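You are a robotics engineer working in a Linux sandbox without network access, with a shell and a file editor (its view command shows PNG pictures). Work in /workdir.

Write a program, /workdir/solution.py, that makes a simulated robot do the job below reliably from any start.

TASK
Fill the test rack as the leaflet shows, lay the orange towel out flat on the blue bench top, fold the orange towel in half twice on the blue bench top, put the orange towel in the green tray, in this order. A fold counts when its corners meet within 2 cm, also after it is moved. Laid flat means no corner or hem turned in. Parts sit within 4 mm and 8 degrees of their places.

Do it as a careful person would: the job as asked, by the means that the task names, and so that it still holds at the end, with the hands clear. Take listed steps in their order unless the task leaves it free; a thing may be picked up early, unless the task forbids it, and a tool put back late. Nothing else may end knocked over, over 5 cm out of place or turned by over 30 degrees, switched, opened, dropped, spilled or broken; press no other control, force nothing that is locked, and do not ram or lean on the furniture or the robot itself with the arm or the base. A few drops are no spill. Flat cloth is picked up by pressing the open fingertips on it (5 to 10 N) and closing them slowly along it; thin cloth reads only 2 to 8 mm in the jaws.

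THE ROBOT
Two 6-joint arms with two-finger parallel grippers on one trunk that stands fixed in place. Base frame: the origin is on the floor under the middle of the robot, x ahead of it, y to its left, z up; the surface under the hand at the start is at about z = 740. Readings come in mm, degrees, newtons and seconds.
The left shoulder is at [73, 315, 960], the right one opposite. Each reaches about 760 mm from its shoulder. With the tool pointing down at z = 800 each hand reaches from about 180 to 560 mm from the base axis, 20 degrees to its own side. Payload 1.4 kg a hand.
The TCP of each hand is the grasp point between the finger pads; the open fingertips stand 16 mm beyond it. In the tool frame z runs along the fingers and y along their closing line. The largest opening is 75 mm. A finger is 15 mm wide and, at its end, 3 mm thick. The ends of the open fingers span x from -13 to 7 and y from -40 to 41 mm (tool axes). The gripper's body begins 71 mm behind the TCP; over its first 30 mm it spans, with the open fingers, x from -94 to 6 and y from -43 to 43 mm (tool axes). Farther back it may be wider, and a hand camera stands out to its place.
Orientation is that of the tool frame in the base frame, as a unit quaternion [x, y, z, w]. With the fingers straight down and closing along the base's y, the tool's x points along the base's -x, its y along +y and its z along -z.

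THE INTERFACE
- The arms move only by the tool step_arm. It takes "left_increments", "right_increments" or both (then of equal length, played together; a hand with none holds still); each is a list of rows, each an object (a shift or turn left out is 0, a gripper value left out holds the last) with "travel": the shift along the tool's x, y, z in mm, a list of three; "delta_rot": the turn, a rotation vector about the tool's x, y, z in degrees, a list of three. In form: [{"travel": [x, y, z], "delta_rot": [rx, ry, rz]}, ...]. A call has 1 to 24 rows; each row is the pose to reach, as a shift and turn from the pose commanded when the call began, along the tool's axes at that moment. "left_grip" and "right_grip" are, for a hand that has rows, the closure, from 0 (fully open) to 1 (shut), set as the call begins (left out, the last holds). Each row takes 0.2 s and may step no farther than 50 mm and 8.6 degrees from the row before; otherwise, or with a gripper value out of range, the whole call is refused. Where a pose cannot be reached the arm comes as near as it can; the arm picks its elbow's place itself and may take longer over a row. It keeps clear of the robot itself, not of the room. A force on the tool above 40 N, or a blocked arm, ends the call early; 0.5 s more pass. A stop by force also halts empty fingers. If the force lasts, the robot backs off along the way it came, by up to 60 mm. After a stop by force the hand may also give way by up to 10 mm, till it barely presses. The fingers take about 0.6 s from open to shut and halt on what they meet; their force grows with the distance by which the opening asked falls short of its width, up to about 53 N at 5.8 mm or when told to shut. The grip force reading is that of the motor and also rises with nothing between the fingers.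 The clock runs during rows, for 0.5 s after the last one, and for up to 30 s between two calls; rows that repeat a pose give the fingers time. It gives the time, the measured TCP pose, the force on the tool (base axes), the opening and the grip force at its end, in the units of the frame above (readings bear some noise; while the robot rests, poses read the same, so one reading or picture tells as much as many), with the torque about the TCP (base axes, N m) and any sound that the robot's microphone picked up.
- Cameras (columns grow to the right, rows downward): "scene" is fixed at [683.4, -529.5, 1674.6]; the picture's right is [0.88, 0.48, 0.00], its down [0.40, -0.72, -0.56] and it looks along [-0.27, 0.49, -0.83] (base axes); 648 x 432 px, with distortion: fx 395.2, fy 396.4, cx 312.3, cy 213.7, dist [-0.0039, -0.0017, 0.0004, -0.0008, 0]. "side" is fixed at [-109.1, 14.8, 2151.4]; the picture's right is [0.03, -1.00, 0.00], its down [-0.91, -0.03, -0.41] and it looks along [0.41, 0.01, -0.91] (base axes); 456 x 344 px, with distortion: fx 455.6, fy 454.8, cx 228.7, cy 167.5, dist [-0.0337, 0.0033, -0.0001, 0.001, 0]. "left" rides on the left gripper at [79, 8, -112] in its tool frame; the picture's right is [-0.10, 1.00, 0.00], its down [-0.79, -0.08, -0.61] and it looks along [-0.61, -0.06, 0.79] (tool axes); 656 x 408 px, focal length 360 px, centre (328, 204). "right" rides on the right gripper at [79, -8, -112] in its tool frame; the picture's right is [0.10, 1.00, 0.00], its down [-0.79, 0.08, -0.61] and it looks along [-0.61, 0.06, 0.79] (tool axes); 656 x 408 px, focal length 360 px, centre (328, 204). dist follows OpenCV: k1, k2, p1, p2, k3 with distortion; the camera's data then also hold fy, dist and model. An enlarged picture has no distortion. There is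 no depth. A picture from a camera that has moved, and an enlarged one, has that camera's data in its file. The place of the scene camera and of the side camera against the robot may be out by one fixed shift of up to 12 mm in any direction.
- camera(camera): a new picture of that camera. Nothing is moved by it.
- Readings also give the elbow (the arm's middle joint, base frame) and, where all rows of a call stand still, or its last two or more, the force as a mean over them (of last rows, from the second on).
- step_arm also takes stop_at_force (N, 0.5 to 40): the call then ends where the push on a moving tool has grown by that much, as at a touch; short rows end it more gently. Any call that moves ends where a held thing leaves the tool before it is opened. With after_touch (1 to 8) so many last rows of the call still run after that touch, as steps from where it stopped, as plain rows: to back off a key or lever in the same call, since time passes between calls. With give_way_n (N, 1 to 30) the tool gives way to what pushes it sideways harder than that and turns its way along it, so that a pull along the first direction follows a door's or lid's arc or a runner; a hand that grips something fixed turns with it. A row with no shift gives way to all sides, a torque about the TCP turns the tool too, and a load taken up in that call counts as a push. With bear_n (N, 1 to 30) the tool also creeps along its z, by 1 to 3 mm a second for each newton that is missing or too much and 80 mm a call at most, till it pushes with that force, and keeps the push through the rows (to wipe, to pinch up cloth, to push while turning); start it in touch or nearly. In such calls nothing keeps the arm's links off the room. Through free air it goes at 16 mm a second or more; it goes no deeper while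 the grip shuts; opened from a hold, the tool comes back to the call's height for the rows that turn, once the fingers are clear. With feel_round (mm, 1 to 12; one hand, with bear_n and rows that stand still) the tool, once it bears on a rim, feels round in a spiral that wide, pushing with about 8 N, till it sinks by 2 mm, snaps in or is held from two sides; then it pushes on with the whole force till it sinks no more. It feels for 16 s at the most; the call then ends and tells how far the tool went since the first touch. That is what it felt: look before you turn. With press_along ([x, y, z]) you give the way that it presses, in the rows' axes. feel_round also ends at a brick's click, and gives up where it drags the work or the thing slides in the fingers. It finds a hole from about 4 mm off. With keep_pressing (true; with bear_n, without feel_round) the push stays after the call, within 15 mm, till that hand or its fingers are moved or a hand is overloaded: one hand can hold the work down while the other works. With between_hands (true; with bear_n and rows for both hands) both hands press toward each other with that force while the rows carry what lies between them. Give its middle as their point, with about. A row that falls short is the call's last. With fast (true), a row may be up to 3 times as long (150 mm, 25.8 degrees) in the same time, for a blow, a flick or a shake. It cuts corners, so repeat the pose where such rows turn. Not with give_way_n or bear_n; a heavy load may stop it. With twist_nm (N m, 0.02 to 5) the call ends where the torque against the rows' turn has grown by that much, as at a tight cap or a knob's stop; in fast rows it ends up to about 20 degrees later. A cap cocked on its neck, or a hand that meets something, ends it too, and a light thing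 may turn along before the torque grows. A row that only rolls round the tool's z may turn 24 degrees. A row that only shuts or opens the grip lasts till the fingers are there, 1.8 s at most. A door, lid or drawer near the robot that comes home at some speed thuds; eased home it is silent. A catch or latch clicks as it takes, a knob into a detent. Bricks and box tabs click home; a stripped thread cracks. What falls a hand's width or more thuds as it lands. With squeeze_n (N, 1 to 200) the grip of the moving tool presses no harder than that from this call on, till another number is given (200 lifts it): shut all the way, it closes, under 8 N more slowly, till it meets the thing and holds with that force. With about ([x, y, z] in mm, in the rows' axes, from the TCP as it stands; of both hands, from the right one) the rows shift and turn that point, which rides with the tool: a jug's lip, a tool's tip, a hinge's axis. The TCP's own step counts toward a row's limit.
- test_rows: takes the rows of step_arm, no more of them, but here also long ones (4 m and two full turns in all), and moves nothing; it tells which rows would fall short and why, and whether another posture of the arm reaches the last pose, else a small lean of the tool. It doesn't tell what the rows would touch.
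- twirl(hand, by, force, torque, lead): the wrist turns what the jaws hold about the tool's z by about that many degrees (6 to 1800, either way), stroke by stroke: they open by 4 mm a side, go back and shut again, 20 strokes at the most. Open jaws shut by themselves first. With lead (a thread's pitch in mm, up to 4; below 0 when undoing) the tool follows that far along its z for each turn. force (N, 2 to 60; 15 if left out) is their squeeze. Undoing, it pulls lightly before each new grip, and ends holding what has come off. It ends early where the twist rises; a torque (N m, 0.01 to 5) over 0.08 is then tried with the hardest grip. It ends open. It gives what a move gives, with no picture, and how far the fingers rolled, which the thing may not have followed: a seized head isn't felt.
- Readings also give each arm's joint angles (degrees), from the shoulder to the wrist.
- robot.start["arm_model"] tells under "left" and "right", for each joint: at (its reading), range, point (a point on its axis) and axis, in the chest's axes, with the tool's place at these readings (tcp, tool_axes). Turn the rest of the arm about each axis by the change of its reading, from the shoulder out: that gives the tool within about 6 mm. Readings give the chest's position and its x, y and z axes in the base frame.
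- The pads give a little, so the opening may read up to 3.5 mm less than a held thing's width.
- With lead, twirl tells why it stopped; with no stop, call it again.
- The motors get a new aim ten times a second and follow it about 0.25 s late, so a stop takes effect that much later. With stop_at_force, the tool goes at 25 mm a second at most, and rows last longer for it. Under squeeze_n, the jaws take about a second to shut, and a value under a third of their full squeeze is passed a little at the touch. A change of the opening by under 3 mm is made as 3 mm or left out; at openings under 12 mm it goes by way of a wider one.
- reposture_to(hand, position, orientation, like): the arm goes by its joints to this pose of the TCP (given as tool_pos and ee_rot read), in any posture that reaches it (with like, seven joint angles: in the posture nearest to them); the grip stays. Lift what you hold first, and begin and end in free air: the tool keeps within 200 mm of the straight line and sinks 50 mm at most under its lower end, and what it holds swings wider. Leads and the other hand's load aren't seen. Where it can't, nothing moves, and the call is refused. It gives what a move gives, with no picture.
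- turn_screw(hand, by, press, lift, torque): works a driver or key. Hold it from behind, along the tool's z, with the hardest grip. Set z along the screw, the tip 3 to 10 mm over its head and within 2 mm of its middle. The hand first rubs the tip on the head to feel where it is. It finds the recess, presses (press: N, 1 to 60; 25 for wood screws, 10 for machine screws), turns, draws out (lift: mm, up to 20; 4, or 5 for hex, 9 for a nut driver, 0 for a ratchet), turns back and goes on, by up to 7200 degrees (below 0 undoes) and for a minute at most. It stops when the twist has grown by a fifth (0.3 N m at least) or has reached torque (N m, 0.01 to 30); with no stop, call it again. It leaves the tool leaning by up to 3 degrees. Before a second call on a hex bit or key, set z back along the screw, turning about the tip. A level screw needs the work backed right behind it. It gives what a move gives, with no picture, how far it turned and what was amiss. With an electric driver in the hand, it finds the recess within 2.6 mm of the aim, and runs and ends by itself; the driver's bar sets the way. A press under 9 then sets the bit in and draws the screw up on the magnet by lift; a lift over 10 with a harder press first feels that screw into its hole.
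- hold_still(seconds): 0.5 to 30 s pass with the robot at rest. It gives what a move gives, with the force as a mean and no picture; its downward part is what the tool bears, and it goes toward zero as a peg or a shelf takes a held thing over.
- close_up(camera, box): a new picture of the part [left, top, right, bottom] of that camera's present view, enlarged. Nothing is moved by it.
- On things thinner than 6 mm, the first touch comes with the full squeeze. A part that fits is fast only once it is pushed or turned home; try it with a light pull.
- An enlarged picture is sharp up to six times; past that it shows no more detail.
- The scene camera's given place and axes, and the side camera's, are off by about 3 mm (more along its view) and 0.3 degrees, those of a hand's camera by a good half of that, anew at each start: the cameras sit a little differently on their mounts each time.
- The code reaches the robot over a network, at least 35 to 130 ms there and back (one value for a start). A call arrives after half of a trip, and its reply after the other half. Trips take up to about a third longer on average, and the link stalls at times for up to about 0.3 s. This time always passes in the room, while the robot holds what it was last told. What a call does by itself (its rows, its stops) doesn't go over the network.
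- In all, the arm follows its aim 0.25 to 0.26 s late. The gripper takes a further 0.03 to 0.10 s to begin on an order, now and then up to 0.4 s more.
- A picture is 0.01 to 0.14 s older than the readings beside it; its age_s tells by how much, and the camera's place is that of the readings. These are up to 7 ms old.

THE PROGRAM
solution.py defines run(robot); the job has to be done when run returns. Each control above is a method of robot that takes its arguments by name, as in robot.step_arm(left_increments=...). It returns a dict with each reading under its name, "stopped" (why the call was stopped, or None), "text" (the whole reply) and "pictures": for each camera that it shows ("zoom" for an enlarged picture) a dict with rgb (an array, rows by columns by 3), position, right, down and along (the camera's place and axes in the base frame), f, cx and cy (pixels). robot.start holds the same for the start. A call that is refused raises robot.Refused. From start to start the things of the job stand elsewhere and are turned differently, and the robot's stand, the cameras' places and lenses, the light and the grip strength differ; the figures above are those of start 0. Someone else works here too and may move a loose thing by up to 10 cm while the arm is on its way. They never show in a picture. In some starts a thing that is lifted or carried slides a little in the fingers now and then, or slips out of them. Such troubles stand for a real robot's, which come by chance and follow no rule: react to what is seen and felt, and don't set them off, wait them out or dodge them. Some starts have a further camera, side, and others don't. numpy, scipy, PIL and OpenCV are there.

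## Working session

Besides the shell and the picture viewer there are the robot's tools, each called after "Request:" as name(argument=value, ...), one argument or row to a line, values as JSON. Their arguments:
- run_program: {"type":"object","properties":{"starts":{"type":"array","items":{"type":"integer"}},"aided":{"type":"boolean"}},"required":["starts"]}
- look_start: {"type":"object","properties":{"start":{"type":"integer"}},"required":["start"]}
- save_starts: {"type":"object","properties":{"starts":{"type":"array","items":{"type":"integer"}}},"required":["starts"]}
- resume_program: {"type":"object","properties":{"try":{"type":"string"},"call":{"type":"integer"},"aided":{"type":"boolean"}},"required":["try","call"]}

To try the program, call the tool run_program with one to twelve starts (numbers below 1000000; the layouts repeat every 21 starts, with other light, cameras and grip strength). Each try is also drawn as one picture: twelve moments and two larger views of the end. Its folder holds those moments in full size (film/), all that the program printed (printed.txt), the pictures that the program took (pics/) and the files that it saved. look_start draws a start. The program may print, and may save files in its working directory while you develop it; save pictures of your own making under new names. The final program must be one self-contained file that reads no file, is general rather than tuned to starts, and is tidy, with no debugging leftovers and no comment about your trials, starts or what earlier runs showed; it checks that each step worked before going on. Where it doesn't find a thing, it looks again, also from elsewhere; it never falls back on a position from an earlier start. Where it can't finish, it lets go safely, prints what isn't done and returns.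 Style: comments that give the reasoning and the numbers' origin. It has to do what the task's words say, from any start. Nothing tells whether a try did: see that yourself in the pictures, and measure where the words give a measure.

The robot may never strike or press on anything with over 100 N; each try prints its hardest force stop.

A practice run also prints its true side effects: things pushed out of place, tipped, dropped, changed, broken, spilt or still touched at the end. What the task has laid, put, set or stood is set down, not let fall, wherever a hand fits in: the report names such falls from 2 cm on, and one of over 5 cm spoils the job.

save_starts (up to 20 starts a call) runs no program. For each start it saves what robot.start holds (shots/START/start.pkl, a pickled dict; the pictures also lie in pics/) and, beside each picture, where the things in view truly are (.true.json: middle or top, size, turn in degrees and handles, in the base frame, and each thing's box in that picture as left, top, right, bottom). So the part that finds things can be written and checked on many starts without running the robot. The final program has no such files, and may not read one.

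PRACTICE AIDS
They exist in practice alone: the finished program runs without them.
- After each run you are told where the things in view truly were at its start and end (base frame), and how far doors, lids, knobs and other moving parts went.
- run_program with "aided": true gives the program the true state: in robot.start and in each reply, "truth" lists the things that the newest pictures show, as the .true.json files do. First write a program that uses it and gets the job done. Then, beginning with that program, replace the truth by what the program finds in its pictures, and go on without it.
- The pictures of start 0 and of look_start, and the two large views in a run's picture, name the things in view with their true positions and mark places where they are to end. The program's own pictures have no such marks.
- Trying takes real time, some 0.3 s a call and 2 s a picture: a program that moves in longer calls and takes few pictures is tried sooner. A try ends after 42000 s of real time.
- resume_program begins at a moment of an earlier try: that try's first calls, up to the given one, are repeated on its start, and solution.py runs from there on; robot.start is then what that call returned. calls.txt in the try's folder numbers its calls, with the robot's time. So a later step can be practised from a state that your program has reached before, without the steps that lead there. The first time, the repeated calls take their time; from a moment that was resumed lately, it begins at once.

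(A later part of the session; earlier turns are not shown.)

View /workdir/v/p.png

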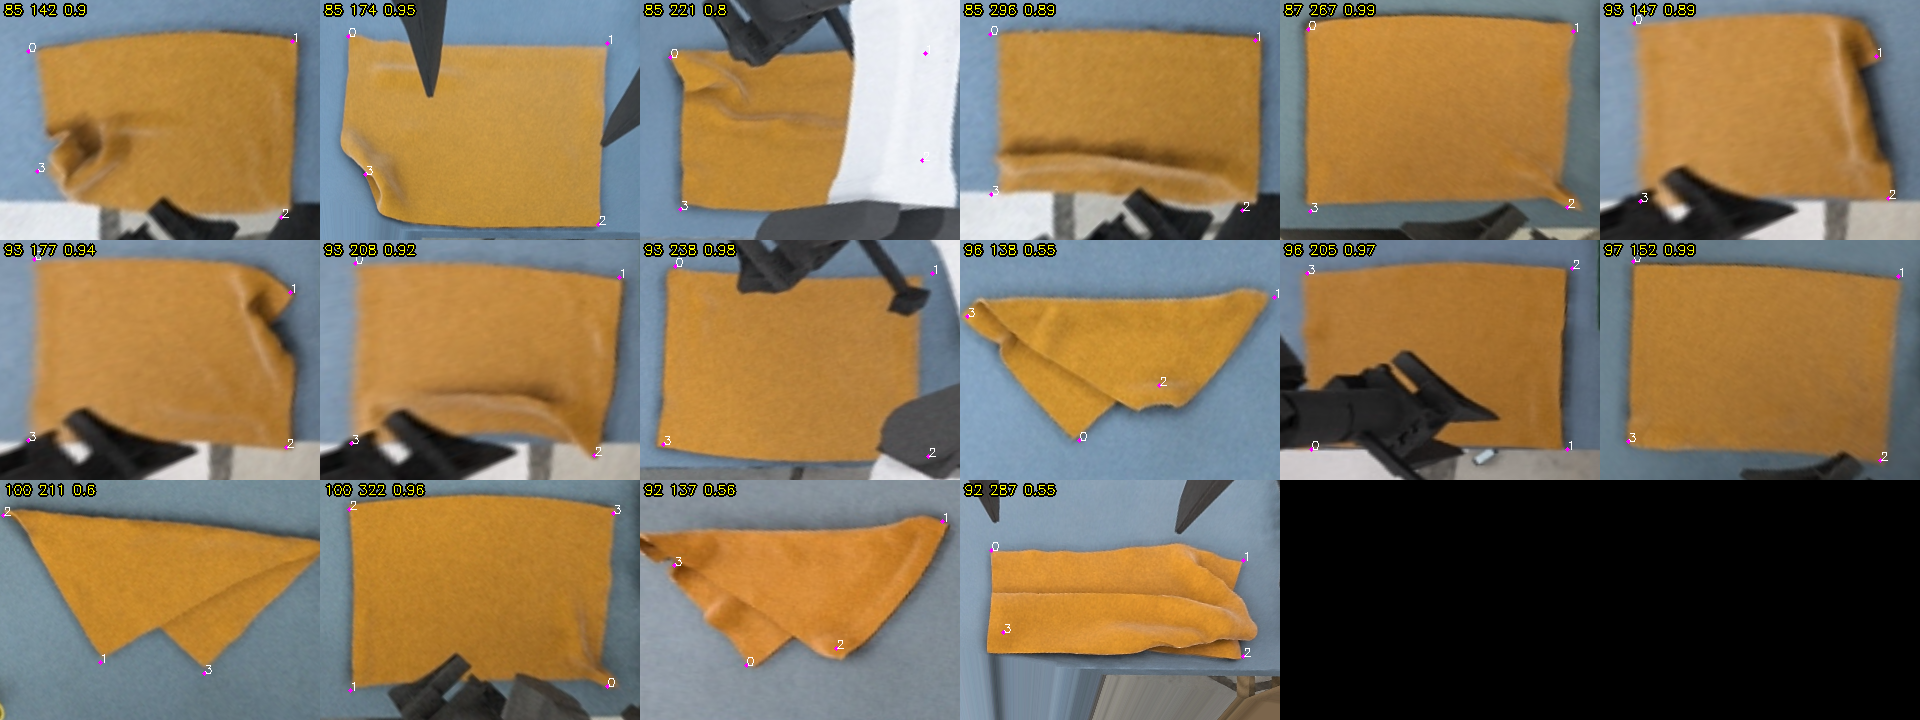

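```bash
cd /workdir; ls; ls src exp tools runs; wc -l src/*.py exp/*.py
```

```text
__pycache__
build.sh
exp
pics
runs
shots
solution.py
src
start0
tools
v
exp:
base.py
dev.py
e1.py
e2.py
e3.py
e4.py
rackfit.py
t1.py
t2.py
t3.py
t4.py
tw.py

runs:
003_start0
004_start0
005_start0
005_start14
005_start3
005_start4
006_start1
006_start13
006_start17
006_start2
006_start24
006_start30
006_start5
006_start8
007_start1
008_start0
008_start2
009_start1
009_start10
009_start11
009_start12
009_start13
009_start3
009_start4
009_start5
009_start6
009_start7
009_start8
009_start9
010_start0
010_start1
010_start10
010_start13
010_start3
010_start5
010_start7
010_start9
011_start0
011_start1
011_start11
011_start13
011_start15
011_start18
011_start19
011_start2
011_start3
011_start5
011_start7
011_start9
012_start0
013_start2
014_start42
014_start43
014_start44
014_start45
014_start47
014_start49
014_start51
014_start55
014_start57
014_start58
014_start60
014_start62
015_start63
015_start64
015_start65
015_start67
015_start68
015_start69
015_start70
015_start73
015_start74
015_start76
015_start77
015_start80
016_start100
016_start104
016_start84
016_start85
016_start86
016_start87
016_start89
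016_start90
016_start92
016_start93
016_start96
016_start97

src:
00_head.py
10_vision.py
20_motion.py
30_calibrate.py
40_items.py
50_bench.py
60_rack.py
70_cloth.py
80_towel.py
85_fold.py
90_run.py

tools:
a1.py
a10.py
a11.py
a2.py
a3.py
a4.py
a5.py
a6.py
a7.py
a8.py
a9.py
b1.py
b2.py
b3.py
b4.py
b5.py
b6.py
b7.py
b8.py
b9.py
c1.py
c10.py
c2.py
c3.py
c4.py
c5.py
c6.py
c7.py
c8.py
c9.py
d1.py
d2.py
d3.py
d4.py
d5.py
d6.py
d7.py
d8.py
e1.py
e2.py
fake.py
g1.py
g2.py
h1.py
h2.py
lg.py
lm.py
mont.py
rp.py
t_rack.py
u.py
   171 src/00_head.py
   257 src/10_vision.py
   284 src/20_motion.py
    66 src/30_calibrate.py
   149 src/40_items.py
   346 src/50_bench.py
   280 src/60_rack.py
   319 src/70_cloth.py
    88 src/80_towel.py
   103 src/85_fold.py
     6 src/90_run.py
    75 exp/base.py
    85 exp/dev.py
    41 exp/e1.py
    21 exp/e2.py
    54 exp/e3.py
    17 exp/e4.py
    58 exp/rackfit.py
    11 exp/t1.py
   100 exp/t2.py
   111 exp/t3.py
    71 exp/t4.py
    46 exp/tw.py
  2759 total
```

```bash
cd /workdir; cat src/00_head.py src/10_vision.py src/20_motion.py
```

```text
"""Fill the test rack, spread the towel, fold it twice and put it in the tray.

Lengths are in mm, angles in degrees, forces in N.  A pose is (position,
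rotation matrix) in the base frame.
"""
import contextlib
import copy
import functools
import itertools

import cv2
import numpy as np
from scipy import ndimage
from scipy.optimize import least_squares
from scipy.spatial.transform import Rotation

BENCH_Z = 740.0                     # height of the bench top, from the brief
SIDE = {"left": 1, "right": -1}
OTHER = {"left": "right", "right": "left"}
UP = np.array([0.0, 0.0, 1.0])
DOWN = np.diag([-1.0, 1.0, -1.0])   # fingers down, camera on the robot's side


class Trouble(Exception):
    """A step did not work; the text says what was seen or felt."""


# ---------------------------------------------------------------- geometry

def rot_x(angle):
    c, s = np.cos(np.radians(angle)), np.sin(np.radians(angle))
    return np.array([[1, 0, 0], [0, c, -s], [0, s, c]])


def rot_y(angle):
    c, s = np.cos(np.radians(angle)), np.sin(np.radians(angle))
    return np.array([[c, 0, s], [0, 1, 0], [-s, 0, c]])


def rot_z(angle):
    c, s = np.cos(np.radians(angle)), np.sin(np.radians(angle))
    return np.array([[c, -s, 0], [s, c, 0], [0, 0, 1]])


def turn(vector):
    """The matrix of a rotation vector."""
    return cv2.Rodrigues(np.radians(np.asarray(vector, float)))[0]


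def turn_of(matrix):
    """The rotation vector of a matrix."""
    return Rotation.from_matrix(matrix).as_rotvec(degrees=True)


def norm(vectors):
    return np.linalg.norm(vectors, axis=-1)


def unit(vectors):
    vectors = np.asarray(vectors, float)
    return vectors / np.maximum(norm(vectors), 1e-9)[..., None]


def heading(vector):
    return np.degrees(np.arctan2(vector[1], vector[0]))


def wrap(angle, period=360.0):
    return (angle + period / 2) % period - period / 2


def at_height(point, z):
    return np.array([point[0], point[1], z], float)


def flat(points, z=BENCH_Z):
    """Points of a level plane from their x and y."""
    points = np.asarray(points, float)[..., :2]
    return np.concatenate([points, np.full(points.shape[:-1] + (1,), z)], -1)


def placed(pose, points):
    """Points given in the frame of a pose, in the base frame."""
    return pose[0] + np.asarray(points, float) @ pose[1].T


def compose(outer, inner):
    return placed(outer, inner[0]), outer[1] @ inner[1]


def inverse(pose):
    return -pose[1].T @ pose[0], pose[1].T


def nudged(pose, change):
    """A pose shifted by change[:3] and turned about its origin by change[3:]."""
    return pose[0] + change[:3], turn(change[3:]) @ pose[1]


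def shifted(pose, shift):
    return pose[0] + shift, pose[1]


def blend(first, second, part):
    return (first[0] + part * (second[0] - first[0]),
            turn(part * turn_of(second[1] @ first[1].T)) @ first[1])


def tool_axes(yaw, lean=0.0):
    """Tool axes with a level closing line; the camera looks towards `yaw`,
    and the fingers lean that way by `lean`."""
    return rot_z(yaw) @ rot_y(-lean) @ DOWN


# -------------------------------------------------------------- kinematics
# Link lengths and joint ranges are those of robot.start["arm_model"].  The six
# angles are counted alike for both arms: swing, shoulder, elbow, wrist pitch,
# wrist side tilt, roll.

UPPER_ARM = 264.0
FOREARM = np.array([245.0, 0.0, 60.0])
WRIST = 74.0
HAND = np.array([44.0, 0.0, 166.3])     # wrist centre to TCP, tool axes
# The ranges, less a margin for the joints' offsets and lag; the elbow also
# keeps off its stretched position at 14 degrees, where it is hard to control.
JOINT_LOW = np.array([-130, -70, 34, -83, -75, -112.0])
JOINT_HIGH = np.array([130, 112, 168, 83, 75, 112.0])


def shoulder(hand):
    return np.array([60.0, 300.0 * SIDE[hand], 960.0])


def chain(hand, q):
    """Shoulder, elbow, wrist pitch axis and wrist centre, and the tool's axes."""
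    axes = rot_z(q[0])
    points = [shoulder(hand) + 20 * axes[:, 0]]
    for angle, link in ((q[1], UPPER_ARM * UP), (q[2] - 90, FOREARM), (q[3] - 90, -WRIST * UP)):
        axes = axes @ rot_y(angle)
        points.append(points[-1] + axes @ link)
    return points, axes @ rot_x(q[4]) @ rot_z(q[5]) @ DOWN


def forward(hand, q):
    points, axes = chain(hand, q)
    return points[-1] + axes @ HAND, axes


def joints_for(hand, pose):
    """Joint angles for a pose, elbow up; a pose too far away gives a
    stretched elbow, which within_range refuses."""
    wrist = pose[0] - pose[1] @ HAND - shoulder(hand)
    swing = heading(wrist)
    m = rot_z(-swing) @ pose[1] @ DOWN
    pitch = np.degrees(np.arctan2(m[0, 2], m[2, 2]))
    tilt = np.degrees(np.arcsin(np.clip(-m[1, 2], -1, 1)))
    roll = np.degrees(np.arctan2(m[1, 0], m[1, 1]))
    out, _, up = [norm(wrist[:2]) - 20, 0, wrist[2]] + WRIST * rot_y(pitch)[:, 2]
    fore = norm(FOREARM)
    cosine = (out ** 2 + up ** 2 - UPPER_ARM ** 2 - fore ** 2) / (2 * UPPER_ARM * fore)
    bend = np.arccos(np.clip(cosine, -1, 1))
    lift = np.degrees(np.arctan2(out, up)
                      - np.arctan2(fore * np.sin(bend), UPPER_ARM + fore * np.cos(bend)))
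    elbow = np.degrees(bend + np.arctan2(FOREARM[2], FOREARM[0]))
    return np.array([swing, lift, elbow, pitch + 180 - lift - elbow, tilt, roll])


def within_range(q, margin=0.0):
    return bool(np.all(q > JOINT_LOW + margin) and np.all(q < JOINT_HIGH - margin))


# ---------------------------------------------------------------- pictures

BENCH_TINTS = {}    # the bench's colour in each camera, from its first picture


class Picture:
    """A picture without distortion and the pose of its camera (axes: right,
    down, along)."""

    def __init__(self, camera, data):
        self.camera = camera
        self.focal = np.array([data["f"], data.get("fy", data["f"])], float)
        self.centre = np.array([data["cx"], data["cy"]], float)
        self.rgb = np.ascontiguousarray(data["rgb"], np.uint8)
        if np.any(data.get("dist", 0)):
            matrix = np.diag([*self.focal, 1.0])
            matrix[:2, 2] = self.centre
            self.rgb = cv2.undistort(self.rgb, matrix, np.asarray(data["dist"], float))
        self.size = np.array(self.rgb.shape[1::-1])
        axes = np.array([data["right"], data["down"], data["along"]], float).T
        self.read_pose = np.array(data["position"], float), turn(turn_of(axes))
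        self.pose = self.read_pose
        self.hidden = np.zeros(self.rgb.shape[:2], np.uint8)    # by the hand's own parts

    def project(self, points, pose=None):
        position, axes = pose or self.pose
        local = (np.asarray(points, float) - position) @ axes
        return local[..., :2] / np.maximum(local[..., 2:], 1.0) * self.focal + self.centre

    def rays(self, pixels):
        return flat((np.asarray(pixels, float) - self.centre) / self.focal, 1.0) @ self.pose[1].T

    def on_plane(self, pixels, z=BENCH_Z):
        """Where the pixels' rays meet a level plane (far off if they rise)."""
        rays = self.rays(pixels)
        return self.pose[0] + rays * (z - self.pose[0][2]) / np.minimum(rays[..., 2:], -0.02)

    def shows(self, pixels, margin=2):
        return np.all((pixels >= margin) & (pixels <= self.size - 1 - margin), axis=-1)

    def sees(self, points):
        """Which of a two-dimensional array of points are in plain view."""
        pixels = self.project(points)
        return self.shows(pixels) & (sample(self.hidden, pixels) == 0)

    def pixel_size(self, point):
        return norm(point - self.pose[0]) / self.focal[0]

    def copy(self):
        twin = copy.copy(self)
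        twin.hidden = self.hidden.copy()
        return twin

    def hide(self, points, margin, pose=None):
        """Mark the view as blocked by a convex thing; the margin is in degrees."""
        hull = cv2.convexHull(np.int32(np.clip(self.project(points, pose), -9999, 9999)))
        cv2.fillConvexPoly(self.hidden, hull, 255)
        cv2.polylines(self.hidden, [hull], True, 255, int(2 * self.focal[0] * np.radians(margin)) + 1)

    def smooth(self):
        return cv2.GaussianBlur(self.rgb.astype(np.float32), (0, 0), 0.8)

    def colours(self):
        """Masks of the colours in the scene.  They go by the logarithms of red
        and of blue over green, and of green itself, each against the bench's;
        that takes out the camera's cast and exposure.  The limits lie half way
        between the values measured on the things."""
        logs = np.log(self.smooth + 4)
        tints = np.dstack([logs[..., 0] - logs[..., 1], logs[..., 2] - logs[..., 1], logs[..., 1]])
        plain = tints[::3, ::3][self.hidden[::3, ::3] == 0]
        if self.camera not in BENCH_TINTS:
            within_reach = flat(grid((250, 650), (-500, 600), 10))
            seen = sample(tints, self.project(within_reach))[self.sees(within_reach)]
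            blueness = seen[:, 1] - seen[:, 0]
            BENCH_TINTS[self.camera] = np.median(seen[blueness >= np.percentile(blueness, 60)], 0)
        alike = norm(plain[:, :2] - BENCH_TINTS[self.camera][:2]) < 0.07
        bench = np.median(plain[alike], 0) if alike.mean() > 0.05 else BENCH_TINTS[self.camera]
        red, blue, light = np.moveaxis(tints - bench, -1, 0)
        grey = np.hypot(red - 0.19, blue + 0.12) < 0.17
        masks = {"bench": (np.hypot(red, blue) < 0.1) & (light > -0.6),
                 "blue": blue - red > 0.45,
                 "green": (red < -0.25) & (blue < -0.2),
                 "red": (red > 0.7) & (blue > -0.6),
                 "yellow": (blue < -0.7) & (red > 0) & (red < 0.39),
                 "orange": (blue < -0.25) & (red >= 0.37) & (red + blue < 0.3),     # pale where seen at a flat angle
                 "dark": grey & (light < -0.5),
                 "white": grey & (red - blue > 0.2) & (light > -0.1)}
        return {name: (mask & (self.hidden == 0)).astype(np.float32) for name, mask in masks.items()}


def sample(image, pixels):
    """Values of an image at a two-dimensional array of pixels."""
    pixels = np.clip(pixels, -9, 9999).astype(np.float32)
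    return cv2.remap(image, pixels[..., 0], pixels[..., 1], cv2.INTER_LINEAR,
                     borderMode=cv2.BORDER_REPLICATE)


def grid(x_range, y_range, step):
    """The x and y of a map's cells; rows go along x, columns along y."""
    return np.stack(np.meshgrid(np.arange(*x_range, step), np.arange(*y_range, step),
                                indexing="ij"), -1)


def peak_offsets(offsets, strength, score):
    """For each row the offset with the best score, refined by a parabola
    through the strength there, and that strength."""
    rows, best = np.arange(len(score)), score[:, 1:-1].argmax(1) + 1
    before, here, after = (strength[rows, best + k] for k in (-1, 0, 1))
    part = np.clip(0.5 * (before - after) / np.minimum(before - 2 * here + after, -1e-3), -1, 1)
    return offsets[best] + part * (offsets[1] - offsets[0]), here


def robust_fit(errors, start, spread, noise):
    """Parameters that bring errors(parameters) to zero.  Errors far above the
    median lose their weight; `spread` says how far from zero each parameter is
    expected to lie, against errors of the size `noise`."""
    x = np.array(start, float)
    prior = np.diag((noise / np.asarray(spread, float)) ** 2)
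    for _ in range(6):
        e = errors(x)
        slopes = np.stack([(errors(x + 0.01 * d) - e) / 0.01 for d in np.eye(len(x))], 1)
        weight = 1 / (1 + (e / max(3 * np.median(abs(e)), noise)) ** 2) ** 2
        x = x - np.linalg.solve(slopes.T @ (slopes * weight[:, None]) + prior,
                                slopes.T @ (weight * e) + prior @ x)
    return x


# -------------------------------------------------------------- the rack
# Measured in enlarged pictures.  The rack's frame lies in the middle of its
# top; x points from the square holes to the rings, y towards the blue ring.

RACK_HALF = np.array([43.0, 93.0])
RACK_TOP = BENCH_Z + 28
HOLE_DEPTH = 22.0
RINGS = {"blue": (22, 69), "green": (22, 25), "red": (22, -19)}
SQUARES = [(-22, 69), (-22, 25), (-22, -19)]
CUP_HOLE = (0, -68)
RING_RADIUS, SQUARE_HALF, CUP_HOLE_RADIUS = 18.4, 10.85, 17.7


def rack_outline():
    """Points on the borders of the rack's white top, and the normals that
    lead off the white."""
    points, normals = [], []
    for centre, radius in [(c, RING_RADIUS) for c in RINGS.values()] + [(CUP_HOLE, CUP_HOLE_RADIUS)]:
        for angle in np.arange(0, 360, 11.25):
            out = rot_z(angle)[:2, 0]
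            points.append(centre + radius * out)
            normals.append(-out)
    for angle in (0, 90, 180, 270):
        out, along = rot_z(angle)[:2, :2].T
        for centre in SQUARES:
            for u in np.linspace(-8, 8, 6):
                points.append(centre + SQUARE_HALF * out + u * along)
                normals.append(-out)
        half = abs(along) @ RACK_HALF
        for u in np.arange(4 - half, half - 3, 5):
            points.append(out * RACK_HALF + u * along)
            normals.append(out)
    return flat(points, 0), flat(normals, 0)


RACK_POINTS, RACK_NORMALS = rack_outline()


def match_rack(picture, x_range, y_range, yaws, step):
    """Score and pose of the best match of the rack's white top within the
    ranges, with the picture laid onto the plane of that top."""
    size = 2 * int(105 / step) + 1
    reach = step * (size // 2)
    cells = grid((x_range[0] - reach, x_range[1] + reach + step),
                 (y_range[0] - reach, y_range[1] + reach + step), step)
    pixels = picture.project(flat(cells, RACK_TOP))
    white = picture.rgb.min(2).astype(np.float32)
    blur = 0.4 * step / picture.pixel_size(flat(cells.mean((0, 1)), RACK_TOP))
    plan = sample(cv2.GaussianBlur(white, (0, 0), max(blur, 0.3)), pixels)
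    seen = picture.shows(pixels)
    plan[~seen] = np.median(white)
    plan += np.random.default_rng(0).normal(0, 4, plan.shape)   # blank areas must not match
    around = grid((-reach, reach + step / 2), (-reach, reach + step / 2), step)
    best = (-1, None)
    for yaw in yaws:
        local = around @ rot_z(yaw)[:2, :2]
        top = np.all(abs(local) < RACK_HALF, -1)
        for centre in [*RINGS.values(), CUP_HOLE]:
            top &= norm(local - centre) > RING_RADIUS
        for centre in SQUARES:
            top &= abs(local - centre).max(-1) > SQUARE_HALF
        window = np.all(abs(local) < RACK_HALF + 10, -1)
        pattern = np.where(window, top - top[window].mean(), 0).astype(np.float32)
        window = window.astype(np.float32)
        total, squares, product = (cv2.matchTemplate(a, b, cv2.TM_CCORR) for a, b in (
            (plan, window), (plan * plan, window), (plan, pattern)))
        spread = np.sqrt(np.maximum(squares - total ** 2 / window.sum(), 1.0))
        _, score, _, (column, row) = cv2.minMaxLoc(product / spread / np.linalg.norm(pattern))
        if score > best[0]:
            best = score, (flat(cells[row, column] + reach, RACK_TOP), rot_z(yaw))
< truncated lines 371-394 >
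...de > 0.55 * np.percentile(inside[good], 80)     # the hand's shadow dims the white

        def errors(change, rack=rack, edges=edges, normals=normals):
            seen = picture.project(placed(nudged(rack, change), RACK_POINTS))
            return ((seen - edges) * normals).sum(1) / scale

        change = robust_fit(lambda x: errors(x)[good], np.zeros(6), spread, 0.25)
        good &= abs(errors(change)) < max(0.6, 0.8 / scale)
        rack = nudged(rack, change)
    return rack, good


def find_fingertips(picture, expected):
    """Pixels of the two open fingertips near the expected ones, or None if the
    ground behind them is too dark.  They point up in the picture."""
    tips = []
    for column, row in np.int32(expected):
        patch = picture.rgb[row - 16:row + 24, column - 20:column + 20].max(2).astype(np.float32)
        patch = cv2.resize(cv2.GaussianBlur(patch, (0, 0), 0.7), None, fx=4, fy=4)
        finger, ground = np.percentile(patch[-40:], 15), np.percentile(patch[:32], 5)
        if ground < 1.6 * finger:
            return None
        labels, _ = ndimage.label(patch < 0.4 * np.median(patch[:32]) + 0.6 * finger)
        own = np.bincount(labels[-1], minlength=2)[1:].argmax() + 1
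        rows, columns = np.nonzero(labels == own)
        if len(rows) < 500 or rows.min() < 16:
            return None
        end = rows < rows.min() + 14
        if np.ptp(columns[end]) > 48:
            return None
        tips.append([column - 20 + (columns[end].mean() - 1.5) / 4, row - 16 + (rows[end].mean() - 1.5) / 4])
    # Both lie equally far from where they are expected, unless one is something else.
    return np.array(tips) if np.all(np.ptp(tips - expected, axis=0) < [10, 3]) else None


# ------------------------------------------------------------------ motion

MAX_OPENING = 75.0
ROW_TRAVEL, ROW_TURN = 48.0, 8.3    # just inside the limits of a row
# Friction keeps each joint behind its command by about this much (command
# minus reading); the figures are brought up to date after each free move.
FRICTION_LAG = np.array([0.4, 1.1, 0.7, 0.55, 0.6, 0.7])
# The expected size of an arm's errors: an offset for each joint (the brief's
# 2 to 6 degrees lie in the wrist), the shift and the turn of its camera on the
# mount, and the shift of the TCP in a middle posture ("some millimetres").
ARM_ERRORS = np.array([0.5, 0.7, 0.7, 3, 2.5, 3] + [1.5, 1.2, 2.5] + [0.2] * 3 + [4] * 3)
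MIDDLE_POSTURE = np.array([0, 20, 100, 60, 0, 0.0])


def line(start, end, step=40.0):
    """Poses along a straight line, at most `step` apart."""
    count = int(max(norm(end[0] - start[0]) / step,
                    norm(turn_of(end[1] @ start[1].T)) / (step / 6), 1) + 0.999)
    return [blend(start, end, (k + 1) / count) for k in range(count)]


def swing(hand, start, end):
    """Poses between two others by way of the joints, which keeps them within
    reach; the height changes evenly."""
    first, last = joints_for(hand, start), joints_for(hand, end)
    count = int(max(norm(end[0] - start[0]) / 40, abs(last - first).max() / 7, 1) + 0.999)
    poses = []
    for part in np.arange(1, count + 1) / count:
        point, axes = forward(hand, first + part * (last - first))
        poses.append((at_height(point, start[0][2] + part * (end[0][2] - start[0][2])), axes))
    return poses


def eased(path):
    """The path with its last step slowed.  A sudden stop throws the soft
    joints on by a few millimetres, and friction holds them there."""
    return path[:-1] + [blend(path[-2], path[-1], part) for part in (0.5, 0.8, 0.95, 1, 1)]


class Arm:
    """What an arm was told, what it reads, and how far its readings are out.

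    `aim` is the pose last commanded, in the robot's own terms.  `goal` and
    `pose` are where the hand should be and is, in the room.
    """

    def __init__(self, hand, start):
        self.hand = hand
        self.set_errors(np.zeros(len(ARM_ERRORS)))
        self.lag = np.array([-FRICTION_LAG, 0 * FRICTION_LAG, FRICTION_LAG])
        self.way = np.zeros(6, int)     # how each joint last turned: -1, 0 or 1
        self.held = None                # an item, with its pose in the tool frame
        self.astray = False             # whether the robot has changed the aim by itself
        self.take(start)
        self.target = self.read
        self.aim = forward(hand, self.read)
        self.view = Picture(hand, start["pictures"][hand])      # stands for any whole picture
        self.mount = compose(inverse(self.aim), self.view.read_pose)
        hide_hand(self.view, self)

    def take(self, reply):
        axes = Rotation.from_quat(reply[f"{self.hand}_ee_rot"]).as_matrix()
        self.read = joints_for(self.hand, (np.array(reply[f"{self.hand}_tool_pos"]), axes))
        self.width = reply[f"{self.hand}_grip_width"]
        self.force = np.array(reply[f"{self.hand}_ft_force"])

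    def set_errors(self, errors):
        self.errors = errors
        self.shift = (errors[12:] + forward(self.hand, MIDDLE_POSTURE)[0]
                      - forward(self.hand, MIDDLE_POSTURE + errors[:6])[0])

    def true_pose(self, read):
        return shifted(forward(self.hand, read + self.errors[:6]), self.shift)

    def reading_for(self, pose):
        return joints_for(self.hand, shifted(pose, -self.shift)) - self.errors[:6]

    def reading_at(self, picture):
        return joints_for(self.hand, compose(picture.read_pose, inverse(self.mount)))

    @property
    def true_mount(self):
        return nudged(self.mount, self.errors[6:12])

    @property
    def pose(self):
        return self.true_pose(self.read)

    @property
    def goal(self):
        return self.true_pose(self.target)

    def reaches(self, pose, margin=0.0):
        return within_range(self.reading_for(pose), margin)

    def lead(self, target):
        """The aim that brings the joints to `target`: each is led by its lag."""
        moving = abs(target - self.target) > 0.03
        self.way = np.where(moving, np.sign(target - self.target), self.way).astype(int)
        self.target = target
        return forward(self.hand, target + self.lag[self.way + 1, range(6)])

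    def rebase(self):
        """Count the next move from where the joints are, not where they should be."""
        self.target, self.way = self.read, 0 * self.way

    def learn_lag(self, before):
        """A joint that has just turned freely shows its lag in that direction."""
        lag = joints_for(self.hand, self.aim) - self.read
        for joint in np.nonzero((self.read - before) * self.way > 0.25)[0]:
            if abs(lag[joint]) < 2 * FRICTION_LAG[joint] + 0.3:
                known = self.lag[self.way[joint] + 1]
                known[joint] += 0.35 * (lag[joint] - known[joint])


class Rig:
    """The robot's controls in terms of true poses."""

    def __init__(self, robot):
        self.robot = robot
        self.arms = {hand: Arm(hand, robot.start) for hand in SIDE}
        self.fixed = {name: Picture(name, data) for name, data in robot.start["pictures"].items()
                      if name not in SIDE}
        self.fixed_errors = {name: np.zeros(6) for name in self.fixed}
        self.reply = robot.start

    def order(self, control, **arguments):
        try:
            self.reply = control(**arguments)
        except self.robot.Refused as refusal:
            raise Trouble(f"a move was refused: {refusal}") from refusal
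        for arm in self.arms.values():
            arm.take(self.reply)

    def jump(self, hand, pose):
        """Go to a pose by the joints.  This also makes the aim known again
        after a call that has changed it by itself."""
        arm = self.arms[hand]
        arm.rebase()
        aim = arm.lead(arm.reading_for(pose))
        q, side = joints_for(hand, aim).tolist(), SIDE[hand]
        self.order(self.robot.reposture_to, hand=hand, position=aim[0].tolist(),
                   orientation=Rotation.from_matrix(aim[1]).as_quat().tolist(),
                   like=[-side * q[0], q[1], 0, q[2], q[3], 90 + side * q[4], side * q[5]])
        arm.aim, arm.astray = aim, False

    def play(self, paths, free=True, **options):
        """Take the hands along their lists of poses, all in the same time.
        `free` says that they touch nothing on the way."""
        count = max(len(path) for path in paths.values())
        arms = [self.arms[hand] for hand in paths]
        rows = [[arm.aim for arm in arms]]
        for k in range(count):
            aims = [arm.lead(arm.reading_for(path[min(k, len(path) - 1)]))
                    for arm, path in zip(arms, paths.values())]
            pairs = list(zip(rows[-1], aims))
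            parts = int(max(max(norm(b[0] - a[0]) / ROW_TRAVEL,
                                norm(turn_of(b[1] @ a[1].T)) / ROW_TURN) for a, b in pairs)) + 1
            rows += [[blend(a, b, (n + 1) / parts) for a, b in pairs] for n in range(parts)]
        before = [arm.read for arm in arms]
        for first in range(1, len(rows), 24):
            self.send(arms, rows[first:first + 24], options)
        if free:
            for arm, read in zip(arms, before):
                arm.learn_lag(read)

    def send(self, arms, rows, options):
        increments = {}
        for arm, aims in zip(arms, zip(*rows)):
            steps = [compose(inverse(arm.aim), aim) for aim in aims]
            increments[f"{arm.hand}_increments"] = [
                {"travel": shift.tolist(), "delta_rot": turn_of(axes).tolist()} for shift, axes in steps]
            arm.aim = aims[-1]
        self.order(self.robot.step_arm, **increments, **options)
        if self.reply["stopped"] or "out of reach" in self.reply["text"]:
            for arm in arms:
                arm.astray = True
            # A row that falls only a little short does no harm.
            if self.reply["stopped"] or any(abs(joints_for(arm.hand, arm.aim) - arm.read).max() > 8 for arm in arms):
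                for arm in arms:
                    arm.target, arm.aim = arm.read, forward(arm.hand, arm.read)
                raise Trouble(f"a move ended early: {self.reply['stopped'] or 'out of reach'}")

    def move(self, hand, *poses, step=40.0, **options):
        """Go through the poses along straight lines."""
        path = [self.arms[hand].goal]
        for pose in poses:
            path += line(path[-1], pose, step)
        self.play({hand: eased(path)[1:]}, **options)

    def grip(self, hands, opening, rows=1, **options):
        grips = {f"{hand}_grip": 1 - opening / MAX_OPENING for hand in hands}
        self.play({hand: [self.arms[hand].goal] * rows for hand in hands}, False, **grips, **options)

    def place_picture(self, picture):
        if picture.camera in SIDE:
            arm = self.arms[picture.camera]
            picture.pose = compose(arm.true_pose(arm.reading_at(picture)), arm.true_mount)
            if not picture.hidden.any():
                hide_hand(picture, arm)
        else:
            picture.pose = nudged(picture.read_pose, self.fixed_errors[picture.camera])
        return picture

    def look(self, camera, points=None):
        """A new picture with its camera's true pose, enlarged to the given
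        points if they fill only a part of it."""
        if points is not None:
            if camera in SIDE:
                arm = self.arms[camera]
                whole, arm.view.pose = arm.view, compose(arm.pose, arm.true_mount)
            else:
                whole = self.place_picture(self.fixed[camera])
            pixels = whole.project(points)
            size = np.maximum(np.ptp(pixels, axis=0), whole.size / 6)
            size = whole.size * min((size / whole.size).max(), 1)
            corner = np.clip((pixels.min(0) + pixels.max(0) - size) / 2, 0, whole.size - size)
            if size[0] < 0.9 * whole.size[0]:
                reply = self.robot.close_up(camera=camera, box=[int(v) for v in (*corner, *(corner + size))])
                return self.place_picture(Picture(camera, reply["pictures"]["zoom"]))
        return self.place_picture(Picture(camera, self.robot.camera(camera=camera)["pictures"][camera]))


# --------------------------------------------------------------- clearance

# The robot's own parts, as far as test_rows keeps the hands off them.
CHEST = np.array([[-75, -445, 815], [160, 445, 860]])   # the plate that carries the arms
SHOULDER_RADIUS, SHOULDER_TOP = 70.0, 1040.0


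def finger_points(opening, side):
    """Points all over a finger, in the tool frame.  It is a wedge that grows
    from the tip, as given in the brief, to the gripper's body."""
    return np.array([(x, side * (opening / 2 + thick * (3 + 26 * part)), 16 - 87 * part)
                     for part in np.linspace(0, 1, 9)
                     for x in np.linspace(-13 - 81 * part, 7, 3 + int(8 * part))
                     for thick in (0, 1)])


@functools.cache
def hand_points(opening):
    """Points all over a hand: the fingers, the body, the camera on its stalk."""
    body = [(x, y, z) for x in (-94, -60, -25, 6) for y in (-43, 0, 43) for z in (-71, -120, -170)]
    camera = [(x, y, z) for x in (35, 62, 96) for y in (-24, 24) for z in (-95, -130)]
    return np.concatenate([finger_points(opening, -1), finger_points(opening, 1), body, camera])


def hide_hand(picture, arm):
    """Mark where a hand's camera sees its own fingers and their rail."""
    rail = [(x, y, z) for x in (-94, 10) for y in (-62, 62) for z in (-58, -110)]
    for points in (finger_points(arm.width, -1), finger_points(arm.width, 1), rail):
        picture.hide(points, 0.9, arm.true_mount)


def box_distance(points, box):
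    return norm(np.maximum(np.maximum(box[0] - points, points - box[1]), 0))


def column_distance(points, radius, top, square=False):
    """Distance to an upright column whose axis passes through the origin."""
    beside = np.maximum(abs(points[:, :2]) - radius, 0) if square else points[:, :2]
    beside = np.maximum(norm(beside) - (0 if square else radius), 0)
    return np.hypot(beside, np.maximum(points[:, 2] - top, 0))


def body_distance(hand, points):
    return np.minimum(box_distance(points, CHEST), column_distance(
        points - flat(shoulder(hand), 0), SHOULDER_RADIUS, SHOULDER_TOP))


def arm_balls(hand, pose):
    """Middles and radii of balls that cover an arm and its hand."""
    joints = np.array(chain(hand, joints_for(hand, pose))[0])
    links = np.concatenate([np.linspace(a, b, count) for a, b, count in zip(joints, joints[1:], (4, 6, 3))])
    hand = np.array([(0, 0, 0, 20), (-20, 0, -40, 42), (-25, 0, -95, 55), (-62, 0, -95, 55), (79, 0, -112, 28)])
    return np.concatenate([links, placed(pose, hand[:, :3])]), np.append(np.full(len(links), 48), hand[:, 3])


def arms_apart(poses):
    """The gap between the arms when the hands have these poses."""
    (left, left_radii), (right, right_radii) = (arm_balls(hand, poses[hand]) for hand in SIDE)
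    return (norm(left[:, None] - right) - left_radii[:, None] - right_radii).min()
```

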